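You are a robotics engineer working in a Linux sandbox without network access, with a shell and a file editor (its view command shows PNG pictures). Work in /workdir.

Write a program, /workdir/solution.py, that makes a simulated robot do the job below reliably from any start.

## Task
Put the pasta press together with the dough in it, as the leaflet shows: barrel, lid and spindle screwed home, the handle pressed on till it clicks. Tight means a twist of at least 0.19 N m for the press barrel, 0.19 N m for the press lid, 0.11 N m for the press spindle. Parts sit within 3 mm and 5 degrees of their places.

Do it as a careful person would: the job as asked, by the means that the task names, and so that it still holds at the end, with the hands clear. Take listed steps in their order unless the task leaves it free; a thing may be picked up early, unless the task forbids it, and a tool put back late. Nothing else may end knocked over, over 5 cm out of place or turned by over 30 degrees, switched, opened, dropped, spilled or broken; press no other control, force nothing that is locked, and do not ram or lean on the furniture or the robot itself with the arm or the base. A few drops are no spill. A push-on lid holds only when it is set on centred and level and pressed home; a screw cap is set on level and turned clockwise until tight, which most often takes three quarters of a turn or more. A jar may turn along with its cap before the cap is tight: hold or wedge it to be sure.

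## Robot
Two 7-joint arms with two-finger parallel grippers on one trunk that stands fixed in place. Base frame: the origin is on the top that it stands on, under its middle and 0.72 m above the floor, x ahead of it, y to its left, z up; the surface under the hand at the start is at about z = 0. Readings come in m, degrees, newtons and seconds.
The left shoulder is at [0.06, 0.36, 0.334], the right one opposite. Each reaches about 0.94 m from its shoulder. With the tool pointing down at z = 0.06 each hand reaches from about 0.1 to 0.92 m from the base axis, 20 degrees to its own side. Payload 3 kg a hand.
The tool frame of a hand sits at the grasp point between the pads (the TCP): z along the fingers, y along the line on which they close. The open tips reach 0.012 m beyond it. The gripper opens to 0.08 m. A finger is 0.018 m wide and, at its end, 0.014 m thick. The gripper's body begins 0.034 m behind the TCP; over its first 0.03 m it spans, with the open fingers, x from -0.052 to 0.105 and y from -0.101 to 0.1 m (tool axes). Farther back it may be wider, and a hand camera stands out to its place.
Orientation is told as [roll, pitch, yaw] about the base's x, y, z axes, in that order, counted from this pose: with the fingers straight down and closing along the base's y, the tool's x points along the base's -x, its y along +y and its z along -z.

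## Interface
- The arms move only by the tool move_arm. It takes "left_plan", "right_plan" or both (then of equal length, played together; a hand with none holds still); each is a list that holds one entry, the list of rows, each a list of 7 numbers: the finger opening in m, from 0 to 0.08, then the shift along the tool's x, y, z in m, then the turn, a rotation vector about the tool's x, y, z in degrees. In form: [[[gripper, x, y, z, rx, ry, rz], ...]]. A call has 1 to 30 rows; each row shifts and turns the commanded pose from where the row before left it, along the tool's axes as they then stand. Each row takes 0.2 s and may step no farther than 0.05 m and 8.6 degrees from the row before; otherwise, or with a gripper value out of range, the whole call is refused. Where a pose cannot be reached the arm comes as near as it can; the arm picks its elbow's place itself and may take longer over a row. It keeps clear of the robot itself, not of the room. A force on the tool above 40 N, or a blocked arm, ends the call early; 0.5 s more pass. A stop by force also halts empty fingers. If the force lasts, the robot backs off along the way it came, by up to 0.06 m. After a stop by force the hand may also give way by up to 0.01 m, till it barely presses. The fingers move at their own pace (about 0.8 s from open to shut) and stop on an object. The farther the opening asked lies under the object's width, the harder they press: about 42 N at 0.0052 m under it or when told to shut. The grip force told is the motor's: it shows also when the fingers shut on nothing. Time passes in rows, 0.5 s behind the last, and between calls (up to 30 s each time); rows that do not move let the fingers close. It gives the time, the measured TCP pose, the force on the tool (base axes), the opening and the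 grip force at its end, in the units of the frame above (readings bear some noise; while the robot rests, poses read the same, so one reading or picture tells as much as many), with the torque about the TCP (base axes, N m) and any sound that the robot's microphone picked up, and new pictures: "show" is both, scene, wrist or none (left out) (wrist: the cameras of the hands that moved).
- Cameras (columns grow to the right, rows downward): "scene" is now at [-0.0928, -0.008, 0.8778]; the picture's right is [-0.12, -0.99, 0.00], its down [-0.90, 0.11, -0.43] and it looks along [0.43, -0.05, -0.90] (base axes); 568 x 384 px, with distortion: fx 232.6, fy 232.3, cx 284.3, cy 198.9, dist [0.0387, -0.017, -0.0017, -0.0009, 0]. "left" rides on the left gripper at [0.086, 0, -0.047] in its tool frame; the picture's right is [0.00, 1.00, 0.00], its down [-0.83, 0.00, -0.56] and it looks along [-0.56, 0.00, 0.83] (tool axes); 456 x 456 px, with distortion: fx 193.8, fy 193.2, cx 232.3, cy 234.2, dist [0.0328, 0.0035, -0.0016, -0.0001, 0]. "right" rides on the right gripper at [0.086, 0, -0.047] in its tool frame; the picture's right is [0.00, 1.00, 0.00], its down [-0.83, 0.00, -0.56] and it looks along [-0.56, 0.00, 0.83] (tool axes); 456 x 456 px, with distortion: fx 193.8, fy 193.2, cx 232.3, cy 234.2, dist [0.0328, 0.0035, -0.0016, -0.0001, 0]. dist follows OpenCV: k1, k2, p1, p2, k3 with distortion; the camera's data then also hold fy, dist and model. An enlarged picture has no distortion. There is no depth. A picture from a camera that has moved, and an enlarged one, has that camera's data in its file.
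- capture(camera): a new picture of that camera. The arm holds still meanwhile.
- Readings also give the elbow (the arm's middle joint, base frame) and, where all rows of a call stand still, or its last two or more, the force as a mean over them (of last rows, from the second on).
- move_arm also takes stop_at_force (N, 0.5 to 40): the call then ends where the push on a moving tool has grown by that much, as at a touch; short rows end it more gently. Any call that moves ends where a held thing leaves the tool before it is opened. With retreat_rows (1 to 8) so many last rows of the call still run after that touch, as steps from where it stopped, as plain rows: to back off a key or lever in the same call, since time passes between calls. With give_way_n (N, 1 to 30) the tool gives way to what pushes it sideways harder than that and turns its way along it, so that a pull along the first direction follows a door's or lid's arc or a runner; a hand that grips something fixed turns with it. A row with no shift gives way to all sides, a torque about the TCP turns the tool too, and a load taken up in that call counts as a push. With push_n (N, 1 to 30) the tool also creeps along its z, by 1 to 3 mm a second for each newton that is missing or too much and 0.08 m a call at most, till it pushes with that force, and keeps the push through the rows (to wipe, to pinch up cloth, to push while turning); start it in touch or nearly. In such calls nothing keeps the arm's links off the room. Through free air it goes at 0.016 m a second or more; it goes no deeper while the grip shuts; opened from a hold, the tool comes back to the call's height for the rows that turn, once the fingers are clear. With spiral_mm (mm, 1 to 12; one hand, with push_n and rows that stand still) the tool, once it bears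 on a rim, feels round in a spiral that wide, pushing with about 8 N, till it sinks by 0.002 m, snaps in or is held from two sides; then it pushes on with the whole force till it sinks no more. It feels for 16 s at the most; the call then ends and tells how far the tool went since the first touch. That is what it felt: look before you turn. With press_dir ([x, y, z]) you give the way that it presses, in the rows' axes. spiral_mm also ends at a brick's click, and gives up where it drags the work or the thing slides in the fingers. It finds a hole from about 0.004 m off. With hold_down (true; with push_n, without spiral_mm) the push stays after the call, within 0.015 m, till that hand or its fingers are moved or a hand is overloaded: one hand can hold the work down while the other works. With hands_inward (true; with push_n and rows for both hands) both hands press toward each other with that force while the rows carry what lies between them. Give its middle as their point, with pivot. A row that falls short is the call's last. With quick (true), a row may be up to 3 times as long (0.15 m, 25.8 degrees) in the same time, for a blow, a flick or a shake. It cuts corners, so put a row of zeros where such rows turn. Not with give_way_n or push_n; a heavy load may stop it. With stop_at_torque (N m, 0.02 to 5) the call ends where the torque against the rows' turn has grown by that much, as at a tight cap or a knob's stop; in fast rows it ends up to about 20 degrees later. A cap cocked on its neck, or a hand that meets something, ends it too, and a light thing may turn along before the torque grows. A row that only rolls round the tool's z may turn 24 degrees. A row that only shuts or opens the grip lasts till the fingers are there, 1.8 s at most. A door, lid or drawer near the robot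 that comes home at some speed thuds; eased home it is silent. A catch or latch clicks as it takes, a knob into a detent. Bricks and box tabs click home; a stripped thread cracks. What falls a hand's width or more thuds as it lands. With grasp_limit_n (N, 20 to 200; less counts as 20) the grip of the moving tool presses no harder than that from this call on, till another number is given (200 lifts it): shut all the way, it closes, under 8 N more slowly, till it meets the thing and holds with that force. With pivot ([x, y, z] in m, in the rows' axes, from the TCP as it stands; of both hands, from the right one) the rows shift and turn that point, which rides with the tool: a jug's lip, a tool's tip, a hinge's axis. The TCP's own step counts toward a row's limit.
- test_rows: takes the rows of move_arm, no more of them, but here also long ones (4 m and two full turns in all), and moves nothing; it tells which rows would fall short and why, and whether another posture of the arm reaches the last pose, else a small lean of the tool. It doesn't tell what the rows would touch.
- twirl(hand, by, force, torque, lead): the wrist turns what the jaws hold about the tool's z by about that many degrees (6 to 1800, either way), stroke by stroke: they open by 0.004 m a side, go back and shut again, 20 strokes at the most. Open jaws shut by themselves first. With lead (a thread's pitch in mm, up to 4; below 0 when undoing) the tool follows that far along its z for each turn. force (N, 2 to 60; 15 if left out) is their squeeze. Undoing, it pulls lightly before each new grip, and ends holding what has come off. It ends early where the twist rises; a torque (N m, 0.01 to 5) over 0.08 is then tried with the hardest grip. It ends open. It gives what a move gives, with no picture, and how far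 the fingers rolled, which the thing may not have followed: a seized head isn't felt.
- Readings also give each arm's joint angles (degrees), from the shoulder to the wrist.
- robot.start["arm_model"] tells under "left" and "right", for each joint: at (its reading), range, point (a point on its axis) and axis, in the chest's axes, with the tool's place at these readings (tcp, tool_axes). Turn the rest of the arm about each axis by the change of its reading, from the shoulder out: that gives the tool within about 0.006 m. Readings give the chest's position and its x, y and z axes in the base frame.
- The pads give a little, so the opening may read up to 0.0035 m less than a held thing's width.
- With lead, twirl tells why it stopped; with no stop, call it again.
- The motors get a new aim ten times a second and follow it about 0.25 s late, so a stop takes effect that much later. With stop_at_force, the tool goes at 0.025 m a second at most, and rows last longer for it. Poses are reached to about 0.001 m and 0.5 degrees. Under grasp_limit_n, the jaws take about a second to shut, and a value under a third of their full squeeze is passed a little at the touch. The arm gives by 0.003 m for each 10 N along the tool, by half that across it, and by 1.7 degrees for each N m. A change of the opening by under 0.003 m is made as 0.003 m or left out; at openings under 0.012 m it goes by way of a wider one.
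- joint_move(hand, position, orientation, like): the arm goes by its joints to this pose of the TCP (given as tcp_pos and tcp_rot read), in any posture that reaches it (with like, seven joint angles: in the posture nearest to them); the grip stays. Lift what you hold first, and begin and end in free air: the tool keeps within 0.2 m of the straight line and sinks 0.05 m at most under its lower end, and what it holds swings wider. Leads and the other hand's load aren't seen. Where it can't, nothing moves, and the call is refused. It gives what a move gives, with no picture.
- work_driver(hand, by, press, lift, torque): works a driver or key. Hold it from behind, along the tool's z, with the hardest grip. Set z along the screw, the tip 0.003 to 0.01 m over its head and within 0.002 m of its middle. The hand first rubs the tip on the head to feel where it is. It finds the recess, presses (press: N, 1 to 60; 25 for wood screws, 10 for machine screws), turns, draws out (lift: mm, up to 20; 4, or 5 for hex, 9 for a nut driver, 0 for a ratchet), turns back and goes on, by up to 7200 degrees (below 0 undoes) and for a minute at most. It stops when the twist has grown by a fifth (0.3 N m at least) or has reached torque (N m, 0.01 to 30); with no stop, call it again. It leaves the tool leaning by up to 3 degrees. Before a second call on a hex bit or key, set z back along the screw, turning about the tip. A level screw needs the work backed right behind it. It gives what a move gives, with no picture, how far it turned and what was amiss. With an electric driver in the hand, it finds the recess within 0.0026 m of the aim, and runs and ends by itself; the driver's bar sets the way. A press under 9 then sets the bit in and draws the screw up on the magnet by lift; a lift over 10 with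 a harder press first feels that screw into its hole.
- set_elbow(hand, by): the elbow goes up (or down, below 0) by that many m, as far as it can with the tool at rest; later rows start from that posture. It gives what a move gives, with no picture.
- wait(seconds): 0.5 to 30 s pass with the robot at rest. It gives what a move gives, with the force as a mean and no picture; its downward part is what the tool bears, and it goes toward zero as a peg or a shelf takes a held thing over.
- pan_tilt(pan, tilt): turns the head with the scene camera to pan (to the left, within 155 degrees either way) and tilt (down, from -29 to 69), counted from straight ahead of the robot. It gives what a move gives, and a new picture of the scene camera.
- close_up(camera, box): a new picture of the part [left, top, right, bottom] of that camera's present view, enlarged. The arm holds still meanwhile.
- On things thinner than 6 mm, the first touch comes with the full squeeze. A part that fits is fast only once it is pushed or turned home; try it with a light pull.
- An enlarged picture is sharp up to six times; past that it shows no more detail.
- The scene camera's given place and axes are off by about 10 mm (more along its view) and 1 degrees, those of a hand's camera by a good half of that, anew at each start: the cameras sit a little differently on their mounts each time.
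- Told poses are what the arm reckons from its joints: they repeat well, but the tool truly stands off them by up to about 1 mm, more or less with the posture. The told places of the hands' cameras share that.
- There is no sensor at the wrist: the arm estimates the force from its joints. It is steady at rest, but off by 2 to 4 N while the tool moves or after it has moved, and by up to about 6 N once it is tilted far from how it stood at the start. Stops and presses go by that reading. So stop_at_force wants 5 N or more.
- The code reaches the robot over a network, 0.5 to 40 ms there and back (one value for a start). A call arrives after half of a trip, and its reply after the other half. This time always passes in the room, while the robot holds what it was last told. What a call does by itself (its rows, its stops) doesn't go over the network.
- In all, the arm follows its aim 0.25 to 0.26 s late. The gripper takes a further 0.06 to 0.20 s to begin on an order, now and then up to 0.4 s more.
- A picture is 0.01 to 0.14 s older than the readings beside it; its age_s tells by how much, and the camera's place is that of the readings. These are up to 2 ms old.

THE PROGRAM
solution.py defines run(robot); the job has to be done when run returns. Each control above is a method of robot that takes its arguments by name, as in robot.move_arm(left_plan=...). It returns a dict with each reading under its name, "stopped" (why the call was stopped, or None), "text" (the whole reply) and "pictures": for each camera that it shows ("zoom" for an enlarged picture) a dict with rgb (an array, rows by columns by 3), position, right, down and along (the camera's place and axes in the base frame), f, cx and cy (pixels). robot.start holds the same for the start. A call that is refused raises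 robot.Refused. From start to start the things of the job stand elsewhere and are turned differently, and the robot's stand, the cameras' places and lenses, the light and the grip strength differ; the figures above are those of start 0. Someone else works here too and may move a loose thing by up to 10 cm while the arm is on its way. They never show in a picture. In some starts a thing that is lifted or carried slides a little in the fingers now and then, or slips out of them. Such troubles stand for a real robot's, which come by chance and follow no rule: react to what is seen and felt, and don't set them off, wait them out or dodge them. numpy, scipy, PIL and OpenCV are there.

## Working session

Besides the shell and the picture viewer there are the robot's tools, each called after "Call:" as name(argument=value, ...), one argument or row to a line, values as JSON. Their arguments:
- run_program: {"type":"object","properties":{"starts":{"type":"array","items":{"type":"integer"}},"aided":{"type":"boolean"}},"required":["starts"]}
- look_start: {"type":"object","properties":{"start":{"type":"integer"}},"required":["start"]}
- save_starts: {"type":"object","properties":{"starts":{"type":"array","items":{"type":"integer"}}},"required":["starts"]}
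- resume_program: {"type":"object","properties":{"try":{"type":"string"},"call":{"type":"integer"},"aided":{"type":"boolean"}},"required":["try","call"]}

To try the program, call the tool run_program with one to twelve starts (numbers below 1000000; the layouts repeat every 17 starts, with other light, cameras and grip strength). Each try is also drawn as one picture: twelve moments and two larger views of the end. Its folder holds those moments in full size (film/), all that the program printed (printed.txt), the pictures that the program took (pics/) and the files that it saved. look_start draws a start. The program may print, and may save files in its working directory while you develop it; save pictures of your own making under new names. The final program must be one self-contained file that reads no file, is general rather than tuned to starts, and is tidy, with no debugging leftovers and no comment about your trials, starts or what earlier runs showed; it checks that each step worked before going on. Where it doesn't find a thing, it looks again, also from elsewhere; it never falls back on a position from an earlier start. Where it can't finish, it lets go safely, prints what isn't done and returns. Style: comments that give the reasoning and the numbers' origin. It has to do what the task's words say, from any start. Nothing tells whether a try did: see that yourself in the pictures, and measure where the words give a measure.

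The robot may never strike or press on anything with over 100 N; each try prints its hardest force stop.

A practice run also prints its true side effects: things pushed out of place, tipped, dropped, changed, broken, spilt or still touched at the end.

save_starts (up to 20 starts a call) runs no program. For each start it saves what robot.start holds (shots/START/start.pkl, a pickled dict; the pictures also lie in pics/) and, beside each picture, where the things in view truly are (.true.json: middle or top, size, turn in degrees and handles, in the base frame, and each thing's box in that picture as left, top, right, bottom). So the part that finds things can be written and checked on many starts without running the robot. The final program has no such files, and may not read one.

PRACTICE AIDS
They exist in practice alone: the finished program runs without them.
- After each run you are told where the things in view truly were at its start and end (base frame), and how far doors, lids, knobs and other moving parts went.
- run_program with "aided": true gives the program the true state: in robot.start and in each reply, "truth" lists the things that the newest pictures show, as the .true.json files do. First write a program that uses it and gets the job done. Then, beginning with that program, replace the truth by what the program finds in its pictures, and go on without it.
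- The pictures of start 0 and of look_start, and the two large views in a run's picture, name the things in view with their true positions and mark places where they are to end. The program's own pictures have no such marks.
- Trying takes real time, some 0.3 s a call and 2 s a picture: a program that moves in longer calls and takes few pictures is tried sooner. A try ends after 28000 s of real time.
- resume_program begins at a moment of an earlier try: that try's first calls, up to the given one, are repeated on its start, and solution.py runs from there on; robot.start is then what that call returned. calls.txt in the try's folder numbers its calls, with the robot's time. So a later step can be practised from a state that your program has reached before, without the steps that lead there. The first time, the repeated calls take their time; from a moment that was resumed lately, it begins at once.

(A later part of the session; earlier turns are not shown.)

```bash
cd /workdir/dev; cat src/60_arm.py src/65_eye.py src/70_relief.py
```

```text
# ---------------------------------------------------------------------- arms

class Trouble(Exception):
    """A step did not go as it should. The job takes it up again from a fresh look."""


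class Lost(Trouble):
    """A thing has to be looked for again, first near a spot."""

    def __init__(self, part, spot, why):
        super().__init__(why)
        self.part, self.spot = part, spot


class Link:
    """The line to the robot; it keeps the newest readings."""

    def __init__(self, robot):
        self.robot, self.reading = robot, robot.start

    def call(self, control, **arguments):
        reply = getattr(self.robot, control)(**arguments)
        if "left_tcp_pos" in reply:
            self.reading = reply
        return reply


class Arm:
    SHORTEST_LEG, LONGEST_LEG = 12, 70  # degrees of any joint in one joint move

    def __init__(self, link, side):
        self.link, self.side = link, side
        self.asked = min(self.opening, WIDE)  # every row repeats the opening that was last asked for
        self.held = None
        self.dropped = False

    def call(self, control, **arguments):
        """Tells why the call was stopped, if it was."""
        stopped = self.link.call(control, **arguments)["stopped"]
        self.dropped |= bool(self.held) and "left the tool" in (stopped or "")
        return stopped

    def heard(self):
        return " ".join(line for line in self.link.reading["text"].splitlines() if "heard" in line)

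    def read(self, name):
        return np.array(self.link.reading[f"{self.side}_{name}"])

    tool = property(lambda self: told_tool(self.link.reading, self.side))
    joints = property(lambda self: self.read("joint angles"))
    opening = property(lambda self: float(self.read("gripper_width")))
    force = property(lambda self: self.read("ft_force"))
    torque = property(lambda self: self.read("wrist_torque"))

    def play(self, steps, **options):
        """Rows from (shift, turn) steps in tool axes. Tells why the call was stopped, if it was."""
        rows = [[float(self.asked), *map(float, step)] for step in steps]
        for i in range(0, len(rows), 30):
            stopped = self.call("move_arm", **{self.side + "_plan": [rows[i:i + 30]]}, **options)
            if stopped:
                return stopped
        return None

    def slide(self, goal, pace=0.025, **options):
        """A straight move at pace m a row."""
        distance, angle = gap(self.tool, goal)
        way = between(self.tool, goal, int(max(distance / pace, angle / 6)) + 2)
        steps = inverse(way[:-1]) @ way[1:]
        return self.play(np.c_[steps[:, :3, 3], Rotation.from_matrix(steps[:, :3, :3]).as_rotvec(degrees=True)],
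                         **options)

    def settle(self, goal, within=0.5 * MM, pace=0.025):
        """A straight move through free air; the arm stops up to 1 mm short, so the rest is added."""
        for _ in range(4):
            distance, angle = gap(self.tool, goal)
            if distance < within and angle < within / MM:
                return
            stopped = self.slide(goal, pace)
            if stopped:
                raise Trouble(f"the {self.side} arm was stopped: {stopped}")
        if gap(self.tool, goal)[0] > within + 2 * MM:
            raise Trouble(f"the {self.side} arm falls short")

    def jaws(self, opening, **options):
        self.asked = float(np.clip(opening, 0, WIDE))
        self.play(np.zeros((2, 6)), **options)

    def swing(self, way):
        """Go through the postures by joint moves. False where the robot refuses to."""
        return all(self.leg(a, b) for a, b in zip([self.joints, *way], way))

    def leg(self, start, end):
        """One joint move. A long one is halved so that it keeps to the way that was checked,
        and so is a refused one: with a load, the robot takes a wrist through its dead point
        only in short steps."""
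        span = np.abs(end - start).max()
        if span <= self.LONGEST_LEG:
            tool = tool_poses(self.side, end)[0]
            angles = Rotation.from_matrix(tool[:3, :3] @ TOOL_DOWN).as_euler("xyz", degrees=True)
            try:
                stopped = self.call("joint_move", hand=self.side, position=tool[:3, 3].tolist(),
                                    orientation=angles.tolist(), like=end.tolist())
            except self.link.robot.Refused:
                if span < self.SHORTEST_LEG:
                    return False
            else:
                if stopped:
                    raise Trouble(f"the {self.side} arm was stopped: {stopped}")
                return True
        return self.leg(start, (start + end) / 2) and self.leg((start + end) / 2, end)


# -------------------------------------------------------------- hand cameras

# The edges of one finger that stand out in its camera's picture, in mm in tool axes with y
# counted from the pad: the pad's back face, its side, the slanting shank and the tip.
FINGER_EDGES = np.array([
    [(8.87, 0.6, -4.83), (8.87, 7.3, -4.83)], [(-8.83, 0.6, -4.89), (-8.83, 6, -4.89)],
    [(8.22, -0.05, -4.83), (2.52, -0.05, -4.85)], [(-2.48, -0.05, -4.87), (-8.18, -0.05, -4.89)],
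    [(8.86, 9.5, -3.87), (8.82, 9.5, 7.03)], [(8.92, 14.33, -3.87), (8.88, 14.33, 7.03)],
    [(9.48, 7.67, -5.37), (9.52, 15.41, -17.37)], [(-9.44, 8.34, -5.43), (-9.4, 14.63, -17.43)],
    [(9.48, 15.29, -5.37), (9.5, 18.89, -10.87)], [(7.75, 2, 11.21), (7.75, 12, 11.21)]])


def hand_shape(opening):
    """What the hand hides from its own camera, with about 1 mm to spare all round."""
    solids = [Block((-26, -102, -110), (24, 102, -33))]
    for half in (0, 180):
        finger = pose(rotation=turn(Z, half)) @ pose(opening / 2 * Y)
        solids += [Block((-10, 0, -6), (10, 15.5, 13), frame=finger),
                   Block((-10.6, -4.5, -42), (10.6, 4.5, 2), frame=finger @ pose((0, 0.0115, -0.005), turn(X, 32))),
                   Block((-13, 8, -35), (13, 40, -27), frame=finger)]
    return Shape(*solids)


class Eye:
    """The camera on one hand."""

    def __init__(self, arm):
        self.arm = arm
        self.lens = arm.link.call("capture", camera=arm.side)["pictures"][arm.side]
        self.mount = inverse(arm.tool) @ told_camera(self.lens)
        self.cast = None

    def view(self, picture):
        return View(picture, self.arm.tool @ self.mount, [(hand_shape(self.arm.opening), self.arm.tool)], self.cast)

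    def snap(self):
        return self.view(self.arm.link.call("capture", camera=self.arm.side)["pictures"][self.arm.side])

    def enlarged(self, middle, side):
        """A square of the present view; an enlargement shows no more detail past six times."""
        size = np.array(self.lens["rgb"].shape[1::-1])
        side = int(np.clip(side, size.min() / 6, size.min() - 1))
        corner = np.clip(np.subtract(middle, side / 2), 0, size - 1 - side).astype(int)
        reply = self.arm.link.call("close_up", camera=self.arm.side, box=[*corner.tolist(), *(corner + side).tolist()])
        return self.view(reply["pictures"]["zoom"])

    def close_up(self, points, margin):
        """A picture that takes in the points with a margin (m) round them."""
        whole = self.view(self.lens)
        pixels = np.clip(whole.project(points), 0, whole.size)
        return self.enlarged((pixels.min(0) + pixels.max(0)) / 2,
                             np.ptp(pixels, axis=0).max() + 2 * margin / whole.pixel_size(np.mean(points, 0)))

    def calibrate(self):
        """The camera sits some mm and a degree off its told place. The hand's own open fingers
        are a known pattern in its view, so fitting their edges tells where it truly sits."""
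        tool = self.arm.tool
        finger = FINGER_EDGES + [0, self.arm.opening / 2 / MM, 0]
        fingers = [finger, finger * [1, -1, 1]]
        views = [self.close_up(apply(tool, f.reshape(-1, 3) * MM), 0.012) for f in fingers]
        found, agreement = fit_fingers(views, Shape(Wire(np.vstack(fingers))), tool)
        if agreement > 0.5:
            self.mount = inverse(found) @ tool @ self.mount
        return agreement > 0.5


def fit_fingers(views, pattern, tool):
    for view in views:
        view.own = ()
    poses = tool @ pose(np.vstack([np.zeros(3), grid(*[np.arange(-21, 21.1, 1.5) * MM] * 3)]))
    scores = sum(outline_scores(view, pattern, poses, 0.8 * MM, count=60) for view in views)
    freedom = freedom_of([(a, 5 * MM) for a in np.eye(3)], [(a, 2) for a in np.eye(3)])
    fits = [refine(views, pattern, poses[i], freedom, 2 * MM) for i in np.argsort(-scores)[:12:3]]
    return refine(views, pattern, max(fits, key=lambda fit: fit[1])[0], freedom, 0.5 * MM)
# ------------------------------------------------- what stands on the table

CEILING = 0.27  # nothing on the table is taken to be taller than this


def relief(views):
    """Points on the things that pictures from a few places show, by sweeping a level plane up
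    through the scene: where it meets a surface, the pictures laid onto it agree. The last
    picture is the middle one; of two opposite ones the better counts, as one may be blocked."""
    def prepared(view):
        lens = np.array([[view.f[0], 0, view.centre[0]], [0, view.f[1], view.centre[1]], [0, 0, 1]])
        image = np.sqrt(cv2.undistort(view.smoothed(0.7), lens, view.dist))
        # Fine detail alone is compared: the exposure changes from picture to picture.
        return image - cv2.GaussianBlur(image, (0, 0), 3), lens @ view.camera[:3, :3].T

    def from_plane(view, matrix, height):
        return matrix @ np.array([X, Y, height * Z - view.eye]).T

    middle = views[-1]
    images, matrices = zip(*map(prepared, views))
    heights = middle.eye[2] - 1 / np.linspace(1 / (middle.eye[2] + 0.03), 1 / (middle.eye[2] - CEILING), 80)
    costs = []
    for height in heights:
        back = np.linalg.inv(from_plane(middle, matrices[-1], height))
        unlike = [cv2.GaussianBlur(cv2.transform(cv2.absdiff(images[-1], cv2.warpPerspective(
            image, from_plane(view, matrix, height) @ back, tuple(middle.size.tolist()),
            flags=cv2.INTER_LINEAR | cv2.WARP_INVERSE_MAP)), np.ones((1, 3))), (0, 0), 1.6)
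            for view, image, matrix in zip(views[:-1], images, matrices)]
        costs.append(np.minimum(unlike[0], unlike[2]) + np.minimum(unlike[1], unlike[3]))
    costs = np.array(costs)
    best, least = costs.argmin(0), costs.min(0)
    rival = np.where(np.abs(np.arange(len(heights))[:, None, None] - best) > 6, costs, np.inf).min(0)
    sure = (least < 0.62 * rival) & (rival - least > 0.25) & (best < len(heights) - 1)
    # A true surface shows as a patch of like heights; what is left are chance matches.
    levels = np.where(sure, best + 1, 0).astype(np.int16)
    cv2.filterSpeckles(levels, 0, 30, 2)
    # An edge lends its height to the plain ground beside it, so only the edge itself is kept.
    slope = sum(np.abs(cv2.Sobel(images[-1], -1, *d)).sum(2) for d in ((1, 0), (0, 1)))
    row, column = np.nonzero(levels * (slope > 0.5 * cv2.dilate(slope, np.ones((7, 7)))))
    rays = np.c_[column, row, np.ones(len(row))] @ np.linalg.inv(matrices[-1]).T
    points = middle.eye + rays * ((heights[best[row, column]] - middle.eye[2]) / rays[:, 2])[:, None]
    return points[(rays[:, 2] < -0.5 * np.linalg.norm(rays, axis=1)) & in_sight(middle, points)]


def colour_cast(view):
    """The chroma of the grey table top, which is the commonest one under the camera."""
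    ground = view.eye * [1, 1, 0] + grid(*[np.linspace(-0.25, 0.25, 50)] * 2, [0])
    found = sampled(view.chroma(2), view.project(ground[in_sight(view, ground)]))
    cast = np.median(found, 0)
    for _ in range(5):
        cast = np.median(found[np.argsort(np.linalg.norm(found - cast, axis=1))[:len(found) // 3]], 0)
    return cast
```

```bash
cd /workdir/dev; cat src/72_parts.py src/74_finding.py src/76_holds.py
```

```text
# ------------------------------------------------------- the press's parts
# Sizes in mm, measured in close-ups. Each part's z is its axis as it goes into the press,
# counted from its foot.

class Part:
    """A rigid thing: its solids by colour, and the ways in which it can rest on a level top,
    as (tilt about its y, roll about its x, the turn after which it looks the same again)."""

    def __init__(self, name, rests, **coats):
        self.name = name
        self.coats = {colour: Shape(*solids) for colour, solids in coats.items()}
        self.shape = Shape(*itertools.chain(*coats.values()))
        self.cloud = self.shape.cloud()
        self.rests = []
        for tilt, roll, period in rests:
            rest = pose(rotation=turn(Y, tilt) @ turn(X, roll)) @ pose(-self.shape.middle)
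            self.rests.append((shifted(rest, -apply(rest, self.cloud)[:, 2].min() * Z), np.arange(0, period or 1, 10)))


def standing_at(x, profile):
    return Lathe(profile, pose(x * MM * X))


UPRIGHT, UPSIDE_DOWN, LYING = (0, 0, 0), (180, 0, 0), (90, 0, 360)
RING = Lathe([(15.85, 100), (22.56, 100), (22.56, 110), (20.4, 110), (19.33, 108.9), (19.33, 102.1), (15.85, 102.1)])
STAND = Part("stand", [(0, 0, 180)], brass=[RING],
             green=[Block((-85, -70, 0), (85, 70, 12), 1.2), Block((-70, -33, 90), (70, 33, 100), 1)],
             steel=[standing_at(x, profile) for x in (-56, 56) for profile in (
                 [(0, 12), (6, 12), (6, 90), (0, 90)], [(0, 100), (7.5, 100), (7.5, 105), (4, 109), (0, 109)])])
SOCKET = Part("brass ring", [UPRIGHT], brass=[RING])
HOLDER = Part("holder", [(0, 0, 90)], wood=[Block((-29.6, -29.6, 0), (29.6, 29.6, 36), 0.4),
                                            Lathe([(6.5, 35.9), (6.6, 35.9), (6.6, 36), (6.5, 36)])])
DIE = Part("die", [UPRIGHT, (90, 0, 180)],
           bronze=[Lathe([(0, 0), (17.85, 0), (18.95, 1.1), (18.95, 14.9), (17.85, 16), (0, 16)])])
BARREL = Part("barrel", [(92.6, 0, 360), UPRIGHT, UPSIDE_DOWN],
              brass=[Lathe([(23.3, 0), (26.2, 0), (27, 0.8), (27, 13.5), (23.4, 16.2), (23.4, 83), (22.8, 95),
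                            (20.5, 95), (20.5, 11), (23.3, 11)])])
DOUGH = Part("dough", [UPRIGHT, (90, 0, 180)],
             dough=[Lathe([(0, 0), (16, 0), (17.4, 1.4), (17.4, 48.6), (16, 50), (0, 50)])])
PISTON = Part("piston", [UPRIGHT, LYING, UPSIDE_DOWN, (128, 0, 360)],
              blue=[Lathe([(0, 0), (18.1, 0), (19.1, 1), (19.1, 11.1), (18.1, 12.1), (7.9, 12.1), (7.9, 25.1),
                           (7, 26), (0, 26)])])
LID = Part("lid", [UPRIGHT, UPSIDE_DOWN, LYING, (132, 0, 360)],
           brass=[Lathe([(23.5, 0), (26.7, 0), (27.7, 1), (27.7, 17.1), (26.7, 18.1), (13, 18.1), (13, 33.2),
                         (12, 34.2), (7.8, 34.2), (6.5, 32.9), (6.5, 12), (23.5, 12)])])
# The square on the spindle's head may stand at any angle; here it is taken as round.
SPINDLE = Part("spindle", [(84, 0, 360)],
               thread=[Lathe([(0, 0), (4.5, 0), (5.5, 1), (5.5, 69.4), (12.85, 69.4), (12.85, 81.6), (5, 81.6),
                              (5, 93.3), (0, 93.3)])])
SQUARE = Part("square", [(0, 0, 90)],
              steel=[Lathe([(0, 69.4), (12.85, 69.4), (12.85, 81.6), (0, 81.6)]), Block((-4.5, -4.5, 81), (4.5, 4.5, 93.5), 0.15)])
HANDLE = Part("handle", [(0, roll, 180) for roll in (0, 90, 180, 270)],
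              steel=[Block((-12.9, -10.9, 0), (12.9, 10.9, 18.8), 0.3)],
              wood=[Lathe([(0, 12.9), (5.9, 12.9), (8.7, 30), (8.7, 67), (6.9, 68.8), (0, 68.8)],
                          pose(0.0095 * Z, turn(Y, end))) for end in (-90, 90)])
# ------------------------------------------------------------ finding a part

CELL = 3 * MM  # of the view from above in which parts are looked for
LOOSE = freedom_of([(X, 8 * MM), (Y, 8 * MM), (Z, 6 * MM)], [(X, 4), (Y, 4), (Z, 10)])
ON_TABLE = freedom_of([(X, 4 * MM), (Y, 4 * MM), (Z, 0.4 * MM)], [(X, 0.5), (Y, 0.5), (Z, 5)])


def likeness(view, part, at, others=()):
    """How far a part at this pose fills its outline with its own colours, less how far they
    spill over it."""
    corners = view.project(apply(at, grid(*part.shape.bounds.T)))
    low, high = np.clip([corners.min(0) - 8, corners.max(0) + 8], 0, view.size - 1)
    step = max(np.sqrt(np.prod(high - low) / 2500), 1)
    pixels = grid(*[np.arange(a, b + step, step) for a, b in zip(low, high)])
    pixels = pixels.reshape(-1, len(np.arange(low[1], high[1] + step, step)), 2)
    rays = view.rays(pixels.reshape(-1, 2))
    distance = np.linalg.norm(apply(at, part.shape.middle) - view.eye)
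    behind = apply(inverse(at), view.eye + (distance + part.shape.reach) * rays)
    free = in_sight(view, view.eye + distance * rays, others).reshape(pixels.shape[:2])
    colour, *minor = sorted(part.coats, key=lambda c: c == "steel")
    covers = {c: shape.hides(behind, apply(inverse(at), view.eye)).reshape(free.shape) for c, shape in part.coats.items()}
    body = np.any(list(covers.values()), 0)
    halo = ndimage.binary_dilation(body, iterations=4) & ~ndimage.binary_dilation(body, iterations=2) & free
    if (body & free).sum() < 0.25 * body.sum() + 5 or not halo.any():
        return 0.0
    painted = np.max([covers[c] * sampled(view.paint(c), pixels) for c in covers], 0)
    fills = [painted[cover & free].mean() for cover in covers.values() if (cover & free).any()]
    return float(min(fills) - 0.7 * sampled(view.paint(colour), pixels[halo]).mean())


def guesses(view, part, rest, yaws, centre, radius, floor):
    """Likely poses of a part in one way of resting: each colour's picture is laid onto the level
    of the solids that bear it, and compared with their plan view. Gives lists of like poses."""
    half = int(part.shape.reach / CELL) + 5
    cells = np.arange(-int(radius / CELL) - half, int(radius / CELL) + half + 1) * CELL
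    ground = grid(centre[0] + cells, centre[1] + cells, [floor])
    scores = np.zeros((len(yaws), len(cells), len(cells)), np.float32)
    for colour, shape in part.coats.items():
        cloud = apply(rest, shape.cloud(CELL))
        level = ground + np.percentile(cloud[:, 2], 70) * Z
        above = np.where(in_sight(view, level), sampled(view.paint(colour), view.project(level)), 0.1)
        above = above.reshape(scores.shape[1:]).astype(np.float32)
        for score, yaw in zip(scores, yaws):
            plan = np.zeros((2 * half + 1,) * 2, np.uint8)
            plan[tuple((cloud @ turn(Z, yaw).T / CELL + half + 0.5).astype(int).T[:2])] = 1
            plan = cv2.morphologyEx(plan, cv2.MORPH_CLOSE, np.ones((2, 2)), anchor=(0, 0))
            halo = cv2.dilate(plan, np.ones((9, 9))) - cv2.dilate(plan, np.ones((5, 5)))
            fill, spill = (cv2.filter2D(above, -1, k / k.sum()) for k in (plan, halo))
            # The root makes a little spill count, as at the ends of a rim that only looks like a rod.
            score += (fill - (colour != "steel") * 0.6 * np.sqrt(np.maximum(spill, 0))) / len(part.coats)
    best = np.pad(scores.max(0)[half:-half, half:-half], half)
    peaks = np.flatnonzero((best == ndimage.maximum_filter(best, 15)) & (best > 0.2))
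    found = []
    for peak in peaks[np.argsort(-best.flat[peaks])][:6]:
        row, column = np.unravel_index(peak, best.shape)
        window = scores[:, max(row - 5, 0):row + 6, max(column - 5, 0):column + 6]
        poses = []
        for i in np.flatnonzero(window.max((1, 2)) > best.flat[peak] - 0.1):
            a, b = np.unravel_index(window[i].argmax(), window.shape[1:])
            spot = ground[(max(row - 5, 0) + a) * len(cells) + max(column - 5, 0) + b]
            poses.append(pose(spot, turn(Z, yaws[i])) @ rest)
        found.append((best.flat[peak], poses))
    return found


def ribbing(view, at):
    """How much of the light's change along the spindle's shank has the thread's pitch of 4 mm."""
    along = np.arange(6, 64, 0.5) * MM
    toward = unit(apply(inverse(at), view.eye) * [1, 1, 0])
    lines = np.array([0.0055 * turn(Z, a) @ toward for a in range(-45, 46, 15)])[:, None] + along[:, None] * Z
    light = view.colours(view.project(apply(at, lines.reshape(-1, 3))))[:, 1].reshape(len(lines), -1)
    light -= ndimage.uniform_filter1d(light, 24)
    waves = np.exp(2j * np.pi * along[:, None] / (np.linspace(3.8, 4.2, 9) * MM))
    return float((np.abs(light @ waves) ** 2).sum(0).max() * 2 / len(along) / ((light ** 2).sum() + 9 * light.size))


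def worth(view, part, at, share, others):
    """How well a pose accounts for a picture; about 0.5 and more for the true one. Edges count by
    their length, less the fifth that chance bears out, so that a way of resting does not win
    by having few of them to show."""
    middle = apply(at, part.shape.middle)
    usual = pose(middle, part.rests[0][0][:3, :3]) @ pose(-part.shape.middle)
    length, usual = ((0.4 + 0.6 * part.shape.edges(apply(inverse(p), view.eye), 2 * MM)[2]).sum() for p in (at, usual))
    value = ((share - 0.2) * min(length / usual, 1.2) + likeness(view, part, at, others)) / 2
    if part is SPINDLE and view.pixel_size(middle) < 1.2 * MM:
        value += 0.5 * min(ribbing(view, at), 0.4) - 0.1
    lowest = apply(at, part.cloud)[:, 2].min()
    return value - 15 * max(-lowest - 3 * MM, 0)  # nothing sinks into the table


def matched(views, part, poses, radius, others=(), freedom=LOOSE, keep=2):
    """The best fit that starts from one of the poses, as (worth, pose). Each is tried up to
    radius aside, along the first two rows of freedom."""
    view = views[-1]
    slack = max(radius / 7, view.pixel_size(apply(poses[0], part.shape.middle)))
    aside = np.arange(-int(radius / slack), int(radius / slack) + 1) * slack
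    aside = pose(np.vstack([np.zeros(2), grid(aside, aside)]) @ unit(freedom[:2, :3]))
    tried = [(outline_scores(view, part.shape, aside @ at, slack, others), at) for at in poses]
    tried.sort(key=lambda t: -t[0].max())
    fits = [refine(views, part.shape, aside[s.argmax()] @ at, freedom, 3 * slack, others) for s, at in tried[:keep]]
    return max(((worth(view, part, at, share, others), at) for at, share in fits), key=lambda f: f[0])


def search(views, part, centre, radius, others=(), floor=0.0):
    """Every likely place of a part round a spot, as (worth, pose), the best first."""
    likely = [g for rest, yaws in part.rests for g in guesses(views[-1], part, rest, yaws, centre, radius, floor)]
    likely = [poses for score, poses in likely if score > max(s for s, _ in likely) - 0.3]
    return sorted((matched(views, part, poses, 0.01, others) for poses in likely), key=lambda f: -f[0])


def grounded(views, part, fit, others=()):
    """One picture tells a thing's distance poorly. Where it all but rests on the table, it is
    fitted again as doing so, unless the picture speaks against that."""
    value, at = fit
    middle, eye = apply(at, part.shape.middle), views[-1].eye
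    rest = max((rest for rest, _ in part.rests), key=lambda rest: rest[2, :3] @ at[2, :3] if part is HANDLE
               else -abs(np.arccos(rest[2, 2]) - np.arccos(np.clip(at[2, 2], -1, 1))))
    # The part's own direction that points up at rest; a round part may have rolled.
    up = rest[2, :3] if part is HANDLE else np.r_[np.hypot(*rest[2, :2]) * unit(at[2, :2]), rest[2, 2]]
    height = apply(rest, part.shape.middle)[2]
    if angle_between(up, at[2, :3]) > 6 or abs(middle[2] - height) > 0.03 * np.linalg.norm(eye - middle):
        return fit
    spot = middle + (eye - middle) * (height - middle[2]) / (eye - middle)[2]
    level = pose(spot, aligning(at[:3, :3] @ up, Z) @ at[:3, :3]) @ pose(-part.shape.middle)
    again = matched(views, part, [level], 2 * MM, others, ON_TABLE)
    return again if again[0] > value - 0.06 else fit
# ------------------------------------------------- ways to hold each part

class Hold(NamedTuple):
    grasp: np.ndarray  # the tool's pose in the part's frame
    width: float
    cost: float = 0.0  # set against the merit of the postures that it allows


class Held(NamedTuple):
    part: Part
    hold: Hold


def across(width, *rows):
    """Holds across a round part, from rows of (height on its axis, tilt from its top, how far the
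    TCP stays short of the axis, cost), in mm and degrees. A tilted hold comes in two: with the
    camera toward the part's foot, where it sees best what that meets, and away from it."""
    return [Hold(pose(height * MM * Z, turn(Y, sign * tilt) @ TOOL_DOWN) @ pose(-short * MM * Z), width * MM,
                 cost + 0.4 * (sign > 0))
            for height, tilt, short, cost in rows for sign in ((-1, 1) if tilt % 180 else (-1,))]


def along_handle(width, x, tilts, cost):
    """Holds across the handle at x mm from its middle, from all four sides."""
    return [Hold(pose((x * MM, 0, 0.0095), turn(X, roll) @ turn(Y, tilt) @ TOOL_DOWN) @ pose(-0.0045 * Z),
                 (width[roll % 180 // 90]) * MM, cost + abs(tilt) / 100)
            for roll in (0, 90, 180, 270) for tilt in tilts]


# The pads span -5 to 12 mm along the tool and the palm begins at -34: the heights keep the tips
# off the table and the part off the palm.
HOLDS = {
    DIE: across(37.9, (17.5, 0, 0, 0), (12, 25, 4, 0.2), (11, 45, 6, 0.4)),
    BARREL: across(46.8, (82, 0, 0, 0), (79, 35, 2, 0.1), (78, 45, 2, 0.05), (75, 55, 3, 0), (71, 65, 4, 0.1),
                   (62, 78, 4, 0.3), (45, 90, 3, 0.6)) + across(54, (10, 180, 0, 0.3), (7, 135, 3, 0.5)),
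    DOUGH: across(34.8, (46, 0, 0, 0), (42, 25, 3, 0.1), (38, 45, 3, 0.1), (37, 60, 3, 0.3)),
    PISTON: across(15.8, (26, 0, 0, 0)) + across(38.2, (14.5, 0, 0, 0.3), (10, 25, 6, 0.4), (9, 45, 8, 0.4),
                                                 (3, 135, 8, 0.5), (0, 180, 0, 0.3)),
    LID: across(55.4, (16, 0, 0, 0), (12, 25, 4, 0.3), (11, 45, 6, 0.5), (7, 135, 6, 0.5), (5, 180, 0, 0.3))
    + across(26, (32, 0, 0, 0.4)),
    SPINDLE: across(25.7, (78, 0, 0, 0), (75.5, 40, 5, 0.1), (75.5, 52, 4.5, 0), (75.5, 65, 4, 0.05), (75.5, 78, 4, 0.1))
    + across(12, (35, 90, 5.5, 0.5), (25, 125, 8, 0.6)),
    HANDLE: along_handle((21.8, 18.8), 0, (0, -20, 20), 0) + along_handle((17.4, 17.4), 55, (0, 35), 0.5)
    + along_handle((17.4, 17.4), -55, (0, -35), 0.5),
}
CLEARANCE = 0.016  # the jaws open this much wider than what they take or let go
# The dough gives 1 mm for each newton and keeps a dent from about 7 N on.
DOUGH_SQUEEZE = 3.6 * MM


def alike(part, at, step=15):
    """The poses that are the same as this one, as far as holding the part goes. For a round
    part these have y level, so that the jaws close level."""
    if part is HANDLE:
        return [at, at @ pose(rotation=turn(Z, 180))]
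    ends = [at]
    if part in (DIE, DOUGH):  # both ends are alike
        ends.append(at @ pose(2 * part.shape.middle, turn(X, 180)))
    found = []
    for end in ends:
        axis = end[:3, 2]
        if axis[2] < -0.9 and len(ends) > 1:
            continue
        sides = turn(Z, np.arange(0, 360, step)) @ Y if abs(axis[2]) > 0.9 else np.cross([Z, -Z], axis)
        for x in unit(np.cross(sides, axis)):
            found.append(pose(end[:3, 3], np.array([x, np.cross(axis, x), axis]).T))
    return found


def lowest_finger(tool, opening):
    balls = hand_balls(opening)[len(PALM_BALLS):]
    return (apply(tool, balls[:, :3])[..., 2] - balls[:, 3]).min(-1)


def backed(tool, by):
    return tool @ pose(-by * Z)


class Seat(NamedTuple):
    """Where a part is put, upright, on the axis of its base (the stand, the holder or a spot
    on the table). Heights are those of the part's foot."""
    mouth: float  # where it begins to enter
    rest: float  # where it rests when let go
    home: float  # where it ends, screwed or pressed
    guide: Optional[Part] = None  # what it is aimed by
    inside: float = 0.0  # how deep it has to be in a bore that the fingers cannot enter
    lead: float = 0.0  # mm a turn
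    twist: float = 0.0  # N m that count as tight


# In the leaflet's order.
SEATS = {
    DIE: Seat(0.110, 0.1021, 0.1021, SOCKET, inside=0.002),
    BARREL: Seat(0.118, 0.106, 0.100, SOCKET, lead=2, twist=0.19),
    DOUGH: Seat(0.195, 0.118, 0.118, BARREL, inside=0.015),
    PISTON: Seat(0.195, 0.168, 0.168, BARREL, inside=0.008),
    LID: Seat(0.195, 0.189, 0.183, BARREL, lead=2, twist=0.19),
    SPINDLE: Seat(0.217, 0.212, 0.194, LID, lead=4, twist=0.11),
    HANDLE: Seat(0.2875, 0.277, 0.276, SQUARE),
}
IN_HOLDER = Seat(0.036, 0.005, 0.005, HOLDER, inside=0.02)
ON_SPOT = Seat(0.0, 0.0, 0.0)


def release_height(seat, hold):
    """How low the part's foot is brought before it is let go, or None where the hold does not allow it."""
    if not seat.inside:
        return seat.rest
    depth = min(lowest_finger(hold.grasp, hold.width) - 1.5 * MM, seat.mouth - seat.rest, 0.032)
    return seat.mouth - depth if depth >= seat.inside else None


def serves(part, hold):
    """Can the part go into the press in this hold? The spindle has to be turned and the handle
    pressed without letting go, so these are held from straight above."""
    tilt, aside = angle_between(hold.grasp[:3, 2], -Z), np.hypot(*hold.grasp[:2, 3])
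    if part is SPINDLE:
        return tilt < 3 and aside < 2 * MM
    if part is HANDLE:
        return tilt < 25 and aside < 8 * MM
    return tilt < 85 and release_height(SEATS[part], hold) is not None
```

```bash
cd /workdir/dev; cat src/80_scene.py src/82_moving.py src/84_looking.py
```

```text
# ------------------------------------------------------ what is known of the table

class Scene:
    """Where the things were last seen, and the relief of everything else."""

    MAP_CELL, MAP_CORNER, MAP_SIZE = 5 * MM, np.array([-0.2, -1.1]), (220, 440)

    def __init__(self):
        self.loose = {}  # the stand, the holder and the parts that are not in the press: their poses
        self.fitted = {}  # the parts in the press: the heights of their feet
        self.reliefs = {}  # by vantage
        self.cells = self.MAP_CORNER + (grid(*map(np.arange, self.MAP_SIZE)) + 0.5) * self.MAP_CELL
        self.seen = np.zeros(len(self.cells), bool)
        self.rough = np.zeros((0, 3))

    def on_axis(self, height):
        return shifted(self.loose[STAND], height * Z)

    def things(self, *but):
        press = {part: self.on_axis(height) for part, height in self.fitted.items() if STAND in self.loose}
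        return [(part, at) for part, at in {**self.loose, **press}.items() if part not in but]

    def shapes(self, *but):
        return [(part.shape, at) for part, at in self.things(*but)]

    def points(self, *but):
        return np.vstack([self.rough] + [apply(at, part.cloud) for part, at in self.things(*but)])

    def crowded(self, part, at, things):
        """Would the part reach well into one of the things?"""
        body = apply(at, part.cloud[::7])
        return any(thing.shape.holds(apply(inverse(place), body)).mean() > 0.12
                   or np.linalg.norm(apply(place, thing.shape.middle) - apply(at, part.shape.middle)) < 0.01
                   for thing, place in things)

    def add_relief(self, vantage, views, robot):
        """Keep what stands out over the table's noise (7 mm), but not the robot (balls) and the
        known things: those have exact shapes, and some will move."""
        points = relief(views)
        points = points[(points[:, 2] > 7 * MM) & (np.abs(points[:, 1] - vantage[1]) < 0.34)]
        points = points[ball_gaps(points[:, None], np.zeros(1), robot[:, :3], robot[:, 3]) > 0.03]
        self.reliefs[vantage] = points
        self.seen |= in_sight(views[-1], np.c_[self.cells, np.zeros(len(self.cells))])
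        known = cKDTree(np.vstack([[[0, 0, -1]]] + [apply(at, part.cloud) for part, at in self.things()]))
        heights = np.zeros(self.MAP_SIZE)
        for key, points in self.reliefs.items():
            self.reliefs[key] = points = points[known.query(points, distance_upper_bound=0.02)[0] > 0.012]
            cells = ((points[:, :2] - self.MAP_CORNER) / self.MAP_CELL).astype(int)
            inside = ((cells >= 0) & (cells < self.MAP_SIZE)).all(1)
            np.maximum.at(heights, tuple(cells[inside].T), points[inside, 2])
        # Ahead of the robot, ground that no picture has shown counts as built up.
        heights.flat[~self.seen & (self.cells[:, 0] > 0.45)] = CEILING
        heights = ndimage.grey_closing(heights, 3)
        tops, feet = heights.ravel(), ndimage.minimum_filter(heights, 3).ravel()
        self.rough = np.vstack([np.c_[self.cells, tops - down][tops - down > np.maximum(feet - MM, 0)]
                                for down in np.arange(0, CEILING, 8 * MM)])

    def spots(self, part, count=5):
        """Bare places for setting the part down: near the stand, apart from each other."""
        spots = grid(np.arange(0.15, 0.56, 0.02), np.arange(-0.7, 0.71, 0.02), [0])
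        room = cKDTree(self.points(part)[:, :2]).query(spots[:, :2])[0] - part.shape.bounds[1, 0]
        for shoulder in SHOULDER.values():
            room[np.linalg.norm(spots[:, :2] - shoulder[:2], axis=1) < 0.2] = 0
        merit = 4 * np.minimum(room, 0.06) - np.linalg.norm(spots - self.loose[STAND][:3, 3], axis=1)
        found = []
        for i in np.argsort(-merit):
            if room[i] > 0.022 and len(found) < count and all(np.linalg.norm(spots[i] - s) > 0.09 for s in found):
                found.append(spots[i])
        return [pose(spot) for spot in found]
# --------------------------------------------------------- moving the two arms

# The idle arm waits folded, with its hand high and out to its own side.
PARKED = np.array([-50.0, -35, 0, 130, 0, 75, -45])


class Move(NamedTuple):
    merit: float
    choice: int  # which of the strokes offered
    stroke: np.ndarray
    joints: np.ndarray


class Mover:
    """Plans for one arm at a time, with the other one parked."""

    def __init__(self, link, scene):
        self.scene = scene
        self.arms = [Arm(link, side) for side in SHOULDER]
        self.floor = CEILING  # until the table has been surveyed, the arms keep above all that may be on it
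        # After a failure, chance is added to the merits so that something else is tried.
        self.restless, self.chance = 0.0, np.random.default_rng(0)

    def partner(self, arm):
        return self.arms[arm is self.arms[0]]

    def space(self, arm, but=(), beside=PARKED, load=None):
        return Space(arm.side, self.scene.points(*but), beside, load, self.floor)

    def moves(self, space, strokes, opening, costs=0.0, **options):
        """The strokes that the arm can make, the best first."""
        strokes = np.array(strokes)
        if not len(strokes):
            return []
        arm = self.arms[space.side == "right"]
        merits, joints = space.rate(strokes, opening, arm.joints, **options)
        merits = merits - costs - self.restless * self.chance.random(len(strokes))
        merits[lowest_finger(strokes.reshape(-1, 4, 4), opening).reshape(len(strokes), -1).min(1) < MM / 2] = -np.inf
        return [Move(merits[i], i, strokes[i], joints[i]) for i in np.argsort(-merits) if np.isfinite(merits[i])]

    def reach(self, arm, joints):
        """Take the arm to a posture by a way that is clear; False where there is none."""
        load = None
        if arm.held:
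            points = apply(inverse(arm.held.hold.grasp), arm.held.part.shape.cloud(0.012))
            load = np.c_[points, np.full(len(points), 0.006)]
        space = self.space(arm, beside=self.partner(arm).joints, load=load)
        way = space.path(arm.joints, joints, arm.opening)
        return bool(way) and arm.swing(way)

    def park(self, arm):
        if gap(arm.tool, tool_poses(arm.side, PARKED)[0])[0] > 0.02 and not self.reach(arm, PARKED):
            raise Trouble(f"the {arm.side} arm has no way to its side")

    def begin(self, arm, moves, alone=True):
        """Bring the hand to the start of the first of the moves to which there is a way."""
        if alone:
            self.park(self.partner(arm))
        for move in moves[:4]:
            if self.reach(arm, move.joints):
                arm.settle(move.stroke[0], 1.5 * MM)
                return move
        raise Trouble(f"the {arm.side} arm finds no way")
# -------------------------------------------------------------------- looking

# From 0.48 m up a hand camera sees 0.65 m of the table's depth past its fingers. The first four
# vantages cover what the arms reach; the others see behind things and farther out.
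VANTAGE_HEIGHT = 0.48
VANTAGES = [(0.32, 0.2), (0.32, -0.2), (0.32, 0.6), (0.32, -0.6)]
MORE_VANTAGES = [(0.5, 0.0), (0.2, 0.0), (0.5, 0.4), (0.5, -0.4), (0.2, 0.75), (0.2, -0.75)]
STEREO = 0.055 * np.array([X, Y, -X, -Y, 0 * X])
# Worths: a thing in plain view has 0.55 to 0.8, a chance likeness under 0.45, mostly far under.
SURE, LIKELY, FAINT = 0.55, 0.36, 0.25
ON_AXIS = freedom_of([(X, 3 * MM), (Y, 3 * MM), (Z, 0.7 * MM)], [(Z, 8)])


def corners(part, at):
    return apply(at, part.cloud[::5])


class Looker:
    def __init__(self, mover):
        self.mover, self.scene = mover, mover.scene
        self.eyes = {arm: Eye(arm) for arm in mover.arms}
        self.misled = []  # (part, spot) where a close look did not find what was expected

    def survey(self, wanted, near=None):
        """Look down on the table until the wanted things are found: from all usual vantages, or,
        given a spot, from the nearest first."""
        vantages = VANTAGES + MORE_VANTAGES
        if near is not None:
            vantages.sort(key=lambda v: np.hypot(*(v - near[:2])) + 0.25 * (v in MORE_VANTAGES))
        worths = {}
        for part in wanted:
            self.scene.loose.pop(part, None)
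        for count, vantage in enumerate(vantages, 1):
            self.look_down(vantage, worths)
            enough = SURE if count < len(VANTAGES) else LIKELY + 0.05
            if (near is not None or count >= len(VANTAGES)) and all(worths.get(p, 0) > enough for p in wanted):
                break
        missing = [part.name for part in wanted if part not in self.scene.loose]
        if missing:
            raise Trouble("nowhere to be seen: " + ", ".join(missing))

    def look_down(self, vantage, worths):
        mover, scene = self.mover, self.scene
        arm = mover.arms[vantage[1] < 0]
        eye = self.eyes[arm]
        yaws = np.array([0, 20, -20, 180, 45, -45, 90, -90])
        # Leaning the hand back by 20 degrees puts the clear part of the picture straight down.
        tools = pose([*vantage, VANTAGE_HEIGHT], turn(Z, yaws) @ TOOL_DOWN @ turn(Y, 20)) @ pose(-eye.mount[:3, 3])
        moves = mover.moves(mover.space(arm), [pose(STEREO) @ tool for tool in tools], WIDE,
                            0.5 * np.abs(np.sin(np.radians(yaws))))
        if not moves:
            return
        stroke, views = mover.begin(arm, moves).stroke, []
        if arm.asked < WIDE:
            arm.jaws(WIDE)
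        for tool in stroke:
            arm.settle(tool, 5 * MM)
            views.append(eye.snap())
        if eye.cast is None:
            eye.cast = colour_cast(views[-1])
            for view in views:
                view.cast = eye.cast
        for part in (STAND, HOLDER, *SEATS):
            if part not in scene.fitted:
                self.pick_out(eye, views, part, vantage, worths)
        robot = np.vstack([robot_balls(a.side, a.joints) for a in mover.arms] + [TRUNK_BALLS])
        scene.add_relief(vantage, views, robot)

    def pick_out(self, eye, views, part, vantage, worths):
        """Try a part's likely places in enlarged pictures, and note the best."""
        scene = self.scene
        if worths.get(part, 0) > 0.7 or part is STAND and scene.fitted:
            return
        others = scene.shapes(part)
        fits = search(views, part, vantage, 0.36, others)
        if STAND in scene.loose and part in SEATS and np.hypot(*(scene.loose[STAND][:2, 3] - vantage)) < 0.4:
            for floor in {0.1, *(h + p.shape.bounds[1, 2] for p, h in scene.fitted.items() if p in (BARREL, LID))}:
                fits += search(views, part, scene.loose[STAND][:2, 3], 0.07 if floor == 0.1 else 0.02, others, floor)
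        tried = []
        for value, at in sorted(fits, key=lambda f: -f[0]):
            spot = apply(at, part.shape.middle)
            if value < FAINT or len(tried) == 6 or worths.get(part, 0) > value + 0.25:
                break
            if any(np.linalg.norm(spot - s) < 0.025 for s in tried) or scene.crowded(part, at, scene.things(part)):
                continue
            tried.append(spot)
            value, at = self.study(eye, part, at, views)
            value -= 0.12 * sum(p is part and np.linalg.norm(spot - s) < 0.015 for p, s in self.misled)
            if value > max(worths.get(part, 0), SURE if part in scene.loose else LIKELY):
                worths[part], scene.loose[part] = value, at

    def study(self, eye, part, at, wide=()):
        """A close-up of a loose thing that is known roughly; every way of resting is tried anew."""
        view, others = eye.close_up(corners(part, at), 0.02), self.scene.shapes(part)
        floor = max(apply(at, part.cloud)[:, 2].min() - 0.005, 0)
        value, at = matched([view], part, [at], 0.012, others)
        fit = max([(value + 0.01, at)] + search([view], part, apply(at, part.shape.middle), 0.015, others, floor),
                  key=lambda f: f[0])
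        return grounded([*wide, view], part, fit, others)

    def locate(self, arm, part, again=False):
        """Where a loose thing is, seen from near by; if it has gone, it is forgotten."""
        eye, at, others = self.eyes[arm], self.scene.loose[part], self.scene.shapes(part)
        if again:
            view = eye.close_up(corners(part, at), 0.008)
            value, at = grounded([view], part, matched([view], part, [at], 0.004, others), others)
        else:
            value, at = self.study(eye, part, at)
        if value < LIKELY:
            spot = apply(self.scene.loose.pop(part), part.shape.middle)
            self.misled.append((part, spot))
            raise Lost(part, spot, f"the {part.name} is not where it was")
        self.scene.loose[part] = at
        return at

    def in_hand(self, arm, view=None):
        """Measure how the part sits in the fingers. Between the pads it can only slide and swivel."""
        part, hold = arm.held
        tool = arm.tool
        at, (x, y, z) = tool @ inverse(hold.grasp), tool[:3, :3].T
        view = view or self.eyes[arm].close_up(corners(part, at), 0.012)
        freedom = freedom_of([(x, 2 * MM), (z, 2 * MM), (y, 0.3 * MM)], [(y, 3), (x, 0.7), (z, 0.7)])
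        value, found = matched([view], part, [at], 0.003, self.scene.shapes(), freedom)
        if value < SURE:
            swivels = [tool @ pose(rotation=turn(Y, a)) @ inverse(hold.grasp) for a in range(-60, 61, 6)]
            wider = matched([view], part, swivels, 0.012, self.scene.shapes(), freedom, 4)
            value, found = max((value, found), (wider[0] - 0.05, wider[1]), key=lambda f: f[0])
        if value < FAINT:
            raise Trouble(f"cannot make out the {part.name} in the hand")
        arm.held = Held(part, hold._replace(grasp=inverse(found) @ tool))

    def aim(self, arm, seat, base):
        """The base's pose as this arm's camera sees it; that takes out the arm's own error, too."""
        scene, guide = self.scene, seat.guide
        owner = {SOCKET: STAND, SQUARE: SPINDLE}.get(guide, guide)
        lift = pose(scene.fitted.get(owner, 0) * Z)
        at = pose(base[:3, 3] * [1, 1, 0], base[:3, :3]) @ lift
        others = scene.shapes(owner) + [(arm.held.part.shape, arm.tool @ inverse(arm.held.hold.grasp))]
        view = self.eyes[arm].close_up(corners(guide, at), 0.01)
        starts = [at @ pose(rotation=turn(Z, a)) for a in (range(0, 90, 6) if guide is SQUARE else [0])]
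        value, at = matched([view], guide, starts, 0.005, others, ON_AXIS, 4)
        if value < FAINT:
            lost = HOLDER if guide is HOLDER else STAND
            raise Lost(lost, base[:3, 3], f"the {guide.name} is not where it was")
        return at @ inverse(lift)

    def in_press(self, part):
        """Look at the part on the press's axis. Gives the hand that looked and the part's pose,
        or None for the pose where it does not sit there straight."""
        mover, scene, seat = self.mover, self.scene, SEATS[part]
        top = max(seat.rest + part.shape.bounds[1, 2], seat.mouth)
        # The dough lies deep in the barrel, so the camera has to be nearly over it.
        lean = 22 if part is DOUGH else 0
        tools = [scene.on_axis(top) @ pose(rotation=turn(Z, yaw) @ TOOL_DOWN @ turn(Y, lean)) @ pose(-0.07 * Z)
                 for yaw in range(0, 360, 30)]
        arm = min(mover.arms, key=lambda a: np.linalg.norm(a.tool[:3, 3] - tools[0][:3, 3]))
        tool = min(tools, key=lambda tool: gap(tool, arm.tool)[1])
        if gap(tool, arm.tool)[0] > 0.04 or angle_between(tool[:3, 2], arm.tool[:3, 2]) > 10:
            options = [(a, mover.moves(mover.space(a), [[tool] for tool in tools], WIDE)) for a in mover.arms]
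            arm, moves = max(options, key=lambda o: o[1][0].merit + 0.7 * (o[0] is arm) if o[1] else -np.inf)
            mover.begin(arm, moves)
        starts = [scene.on_axis(height) for height in {seat.rest, seat.home}]
        view = self.eyes[arm].close_up(corners(part, starts[0]), 0.012)
        if part is HANDLE:
            starts = [starts[0] @ pose(rotation=turn(Z, a)) for a in range(0, 180, 5)]
        freedom = freedom_of([(X, 2 * MM), (Y, 2 * MM), (Z, 3 * MM)], [(X, 2), (Y, 2), (Z, 5)])
        value, at = matched([view], part, starts, 0.004, scene.shapes(part), freedom)
        astray = np.hypot(*(at[:2, 3] - scene.loose[STAND][:2, 3]))
        sits = (value > FAINT and astray < 4 * MM and angle_between(at[:3, 2], Z) < 5
                and seat.home - 3 * MM < at[2, 3] < seat.rest + 3 * MM)
        return arm, (at if sits else None)
```

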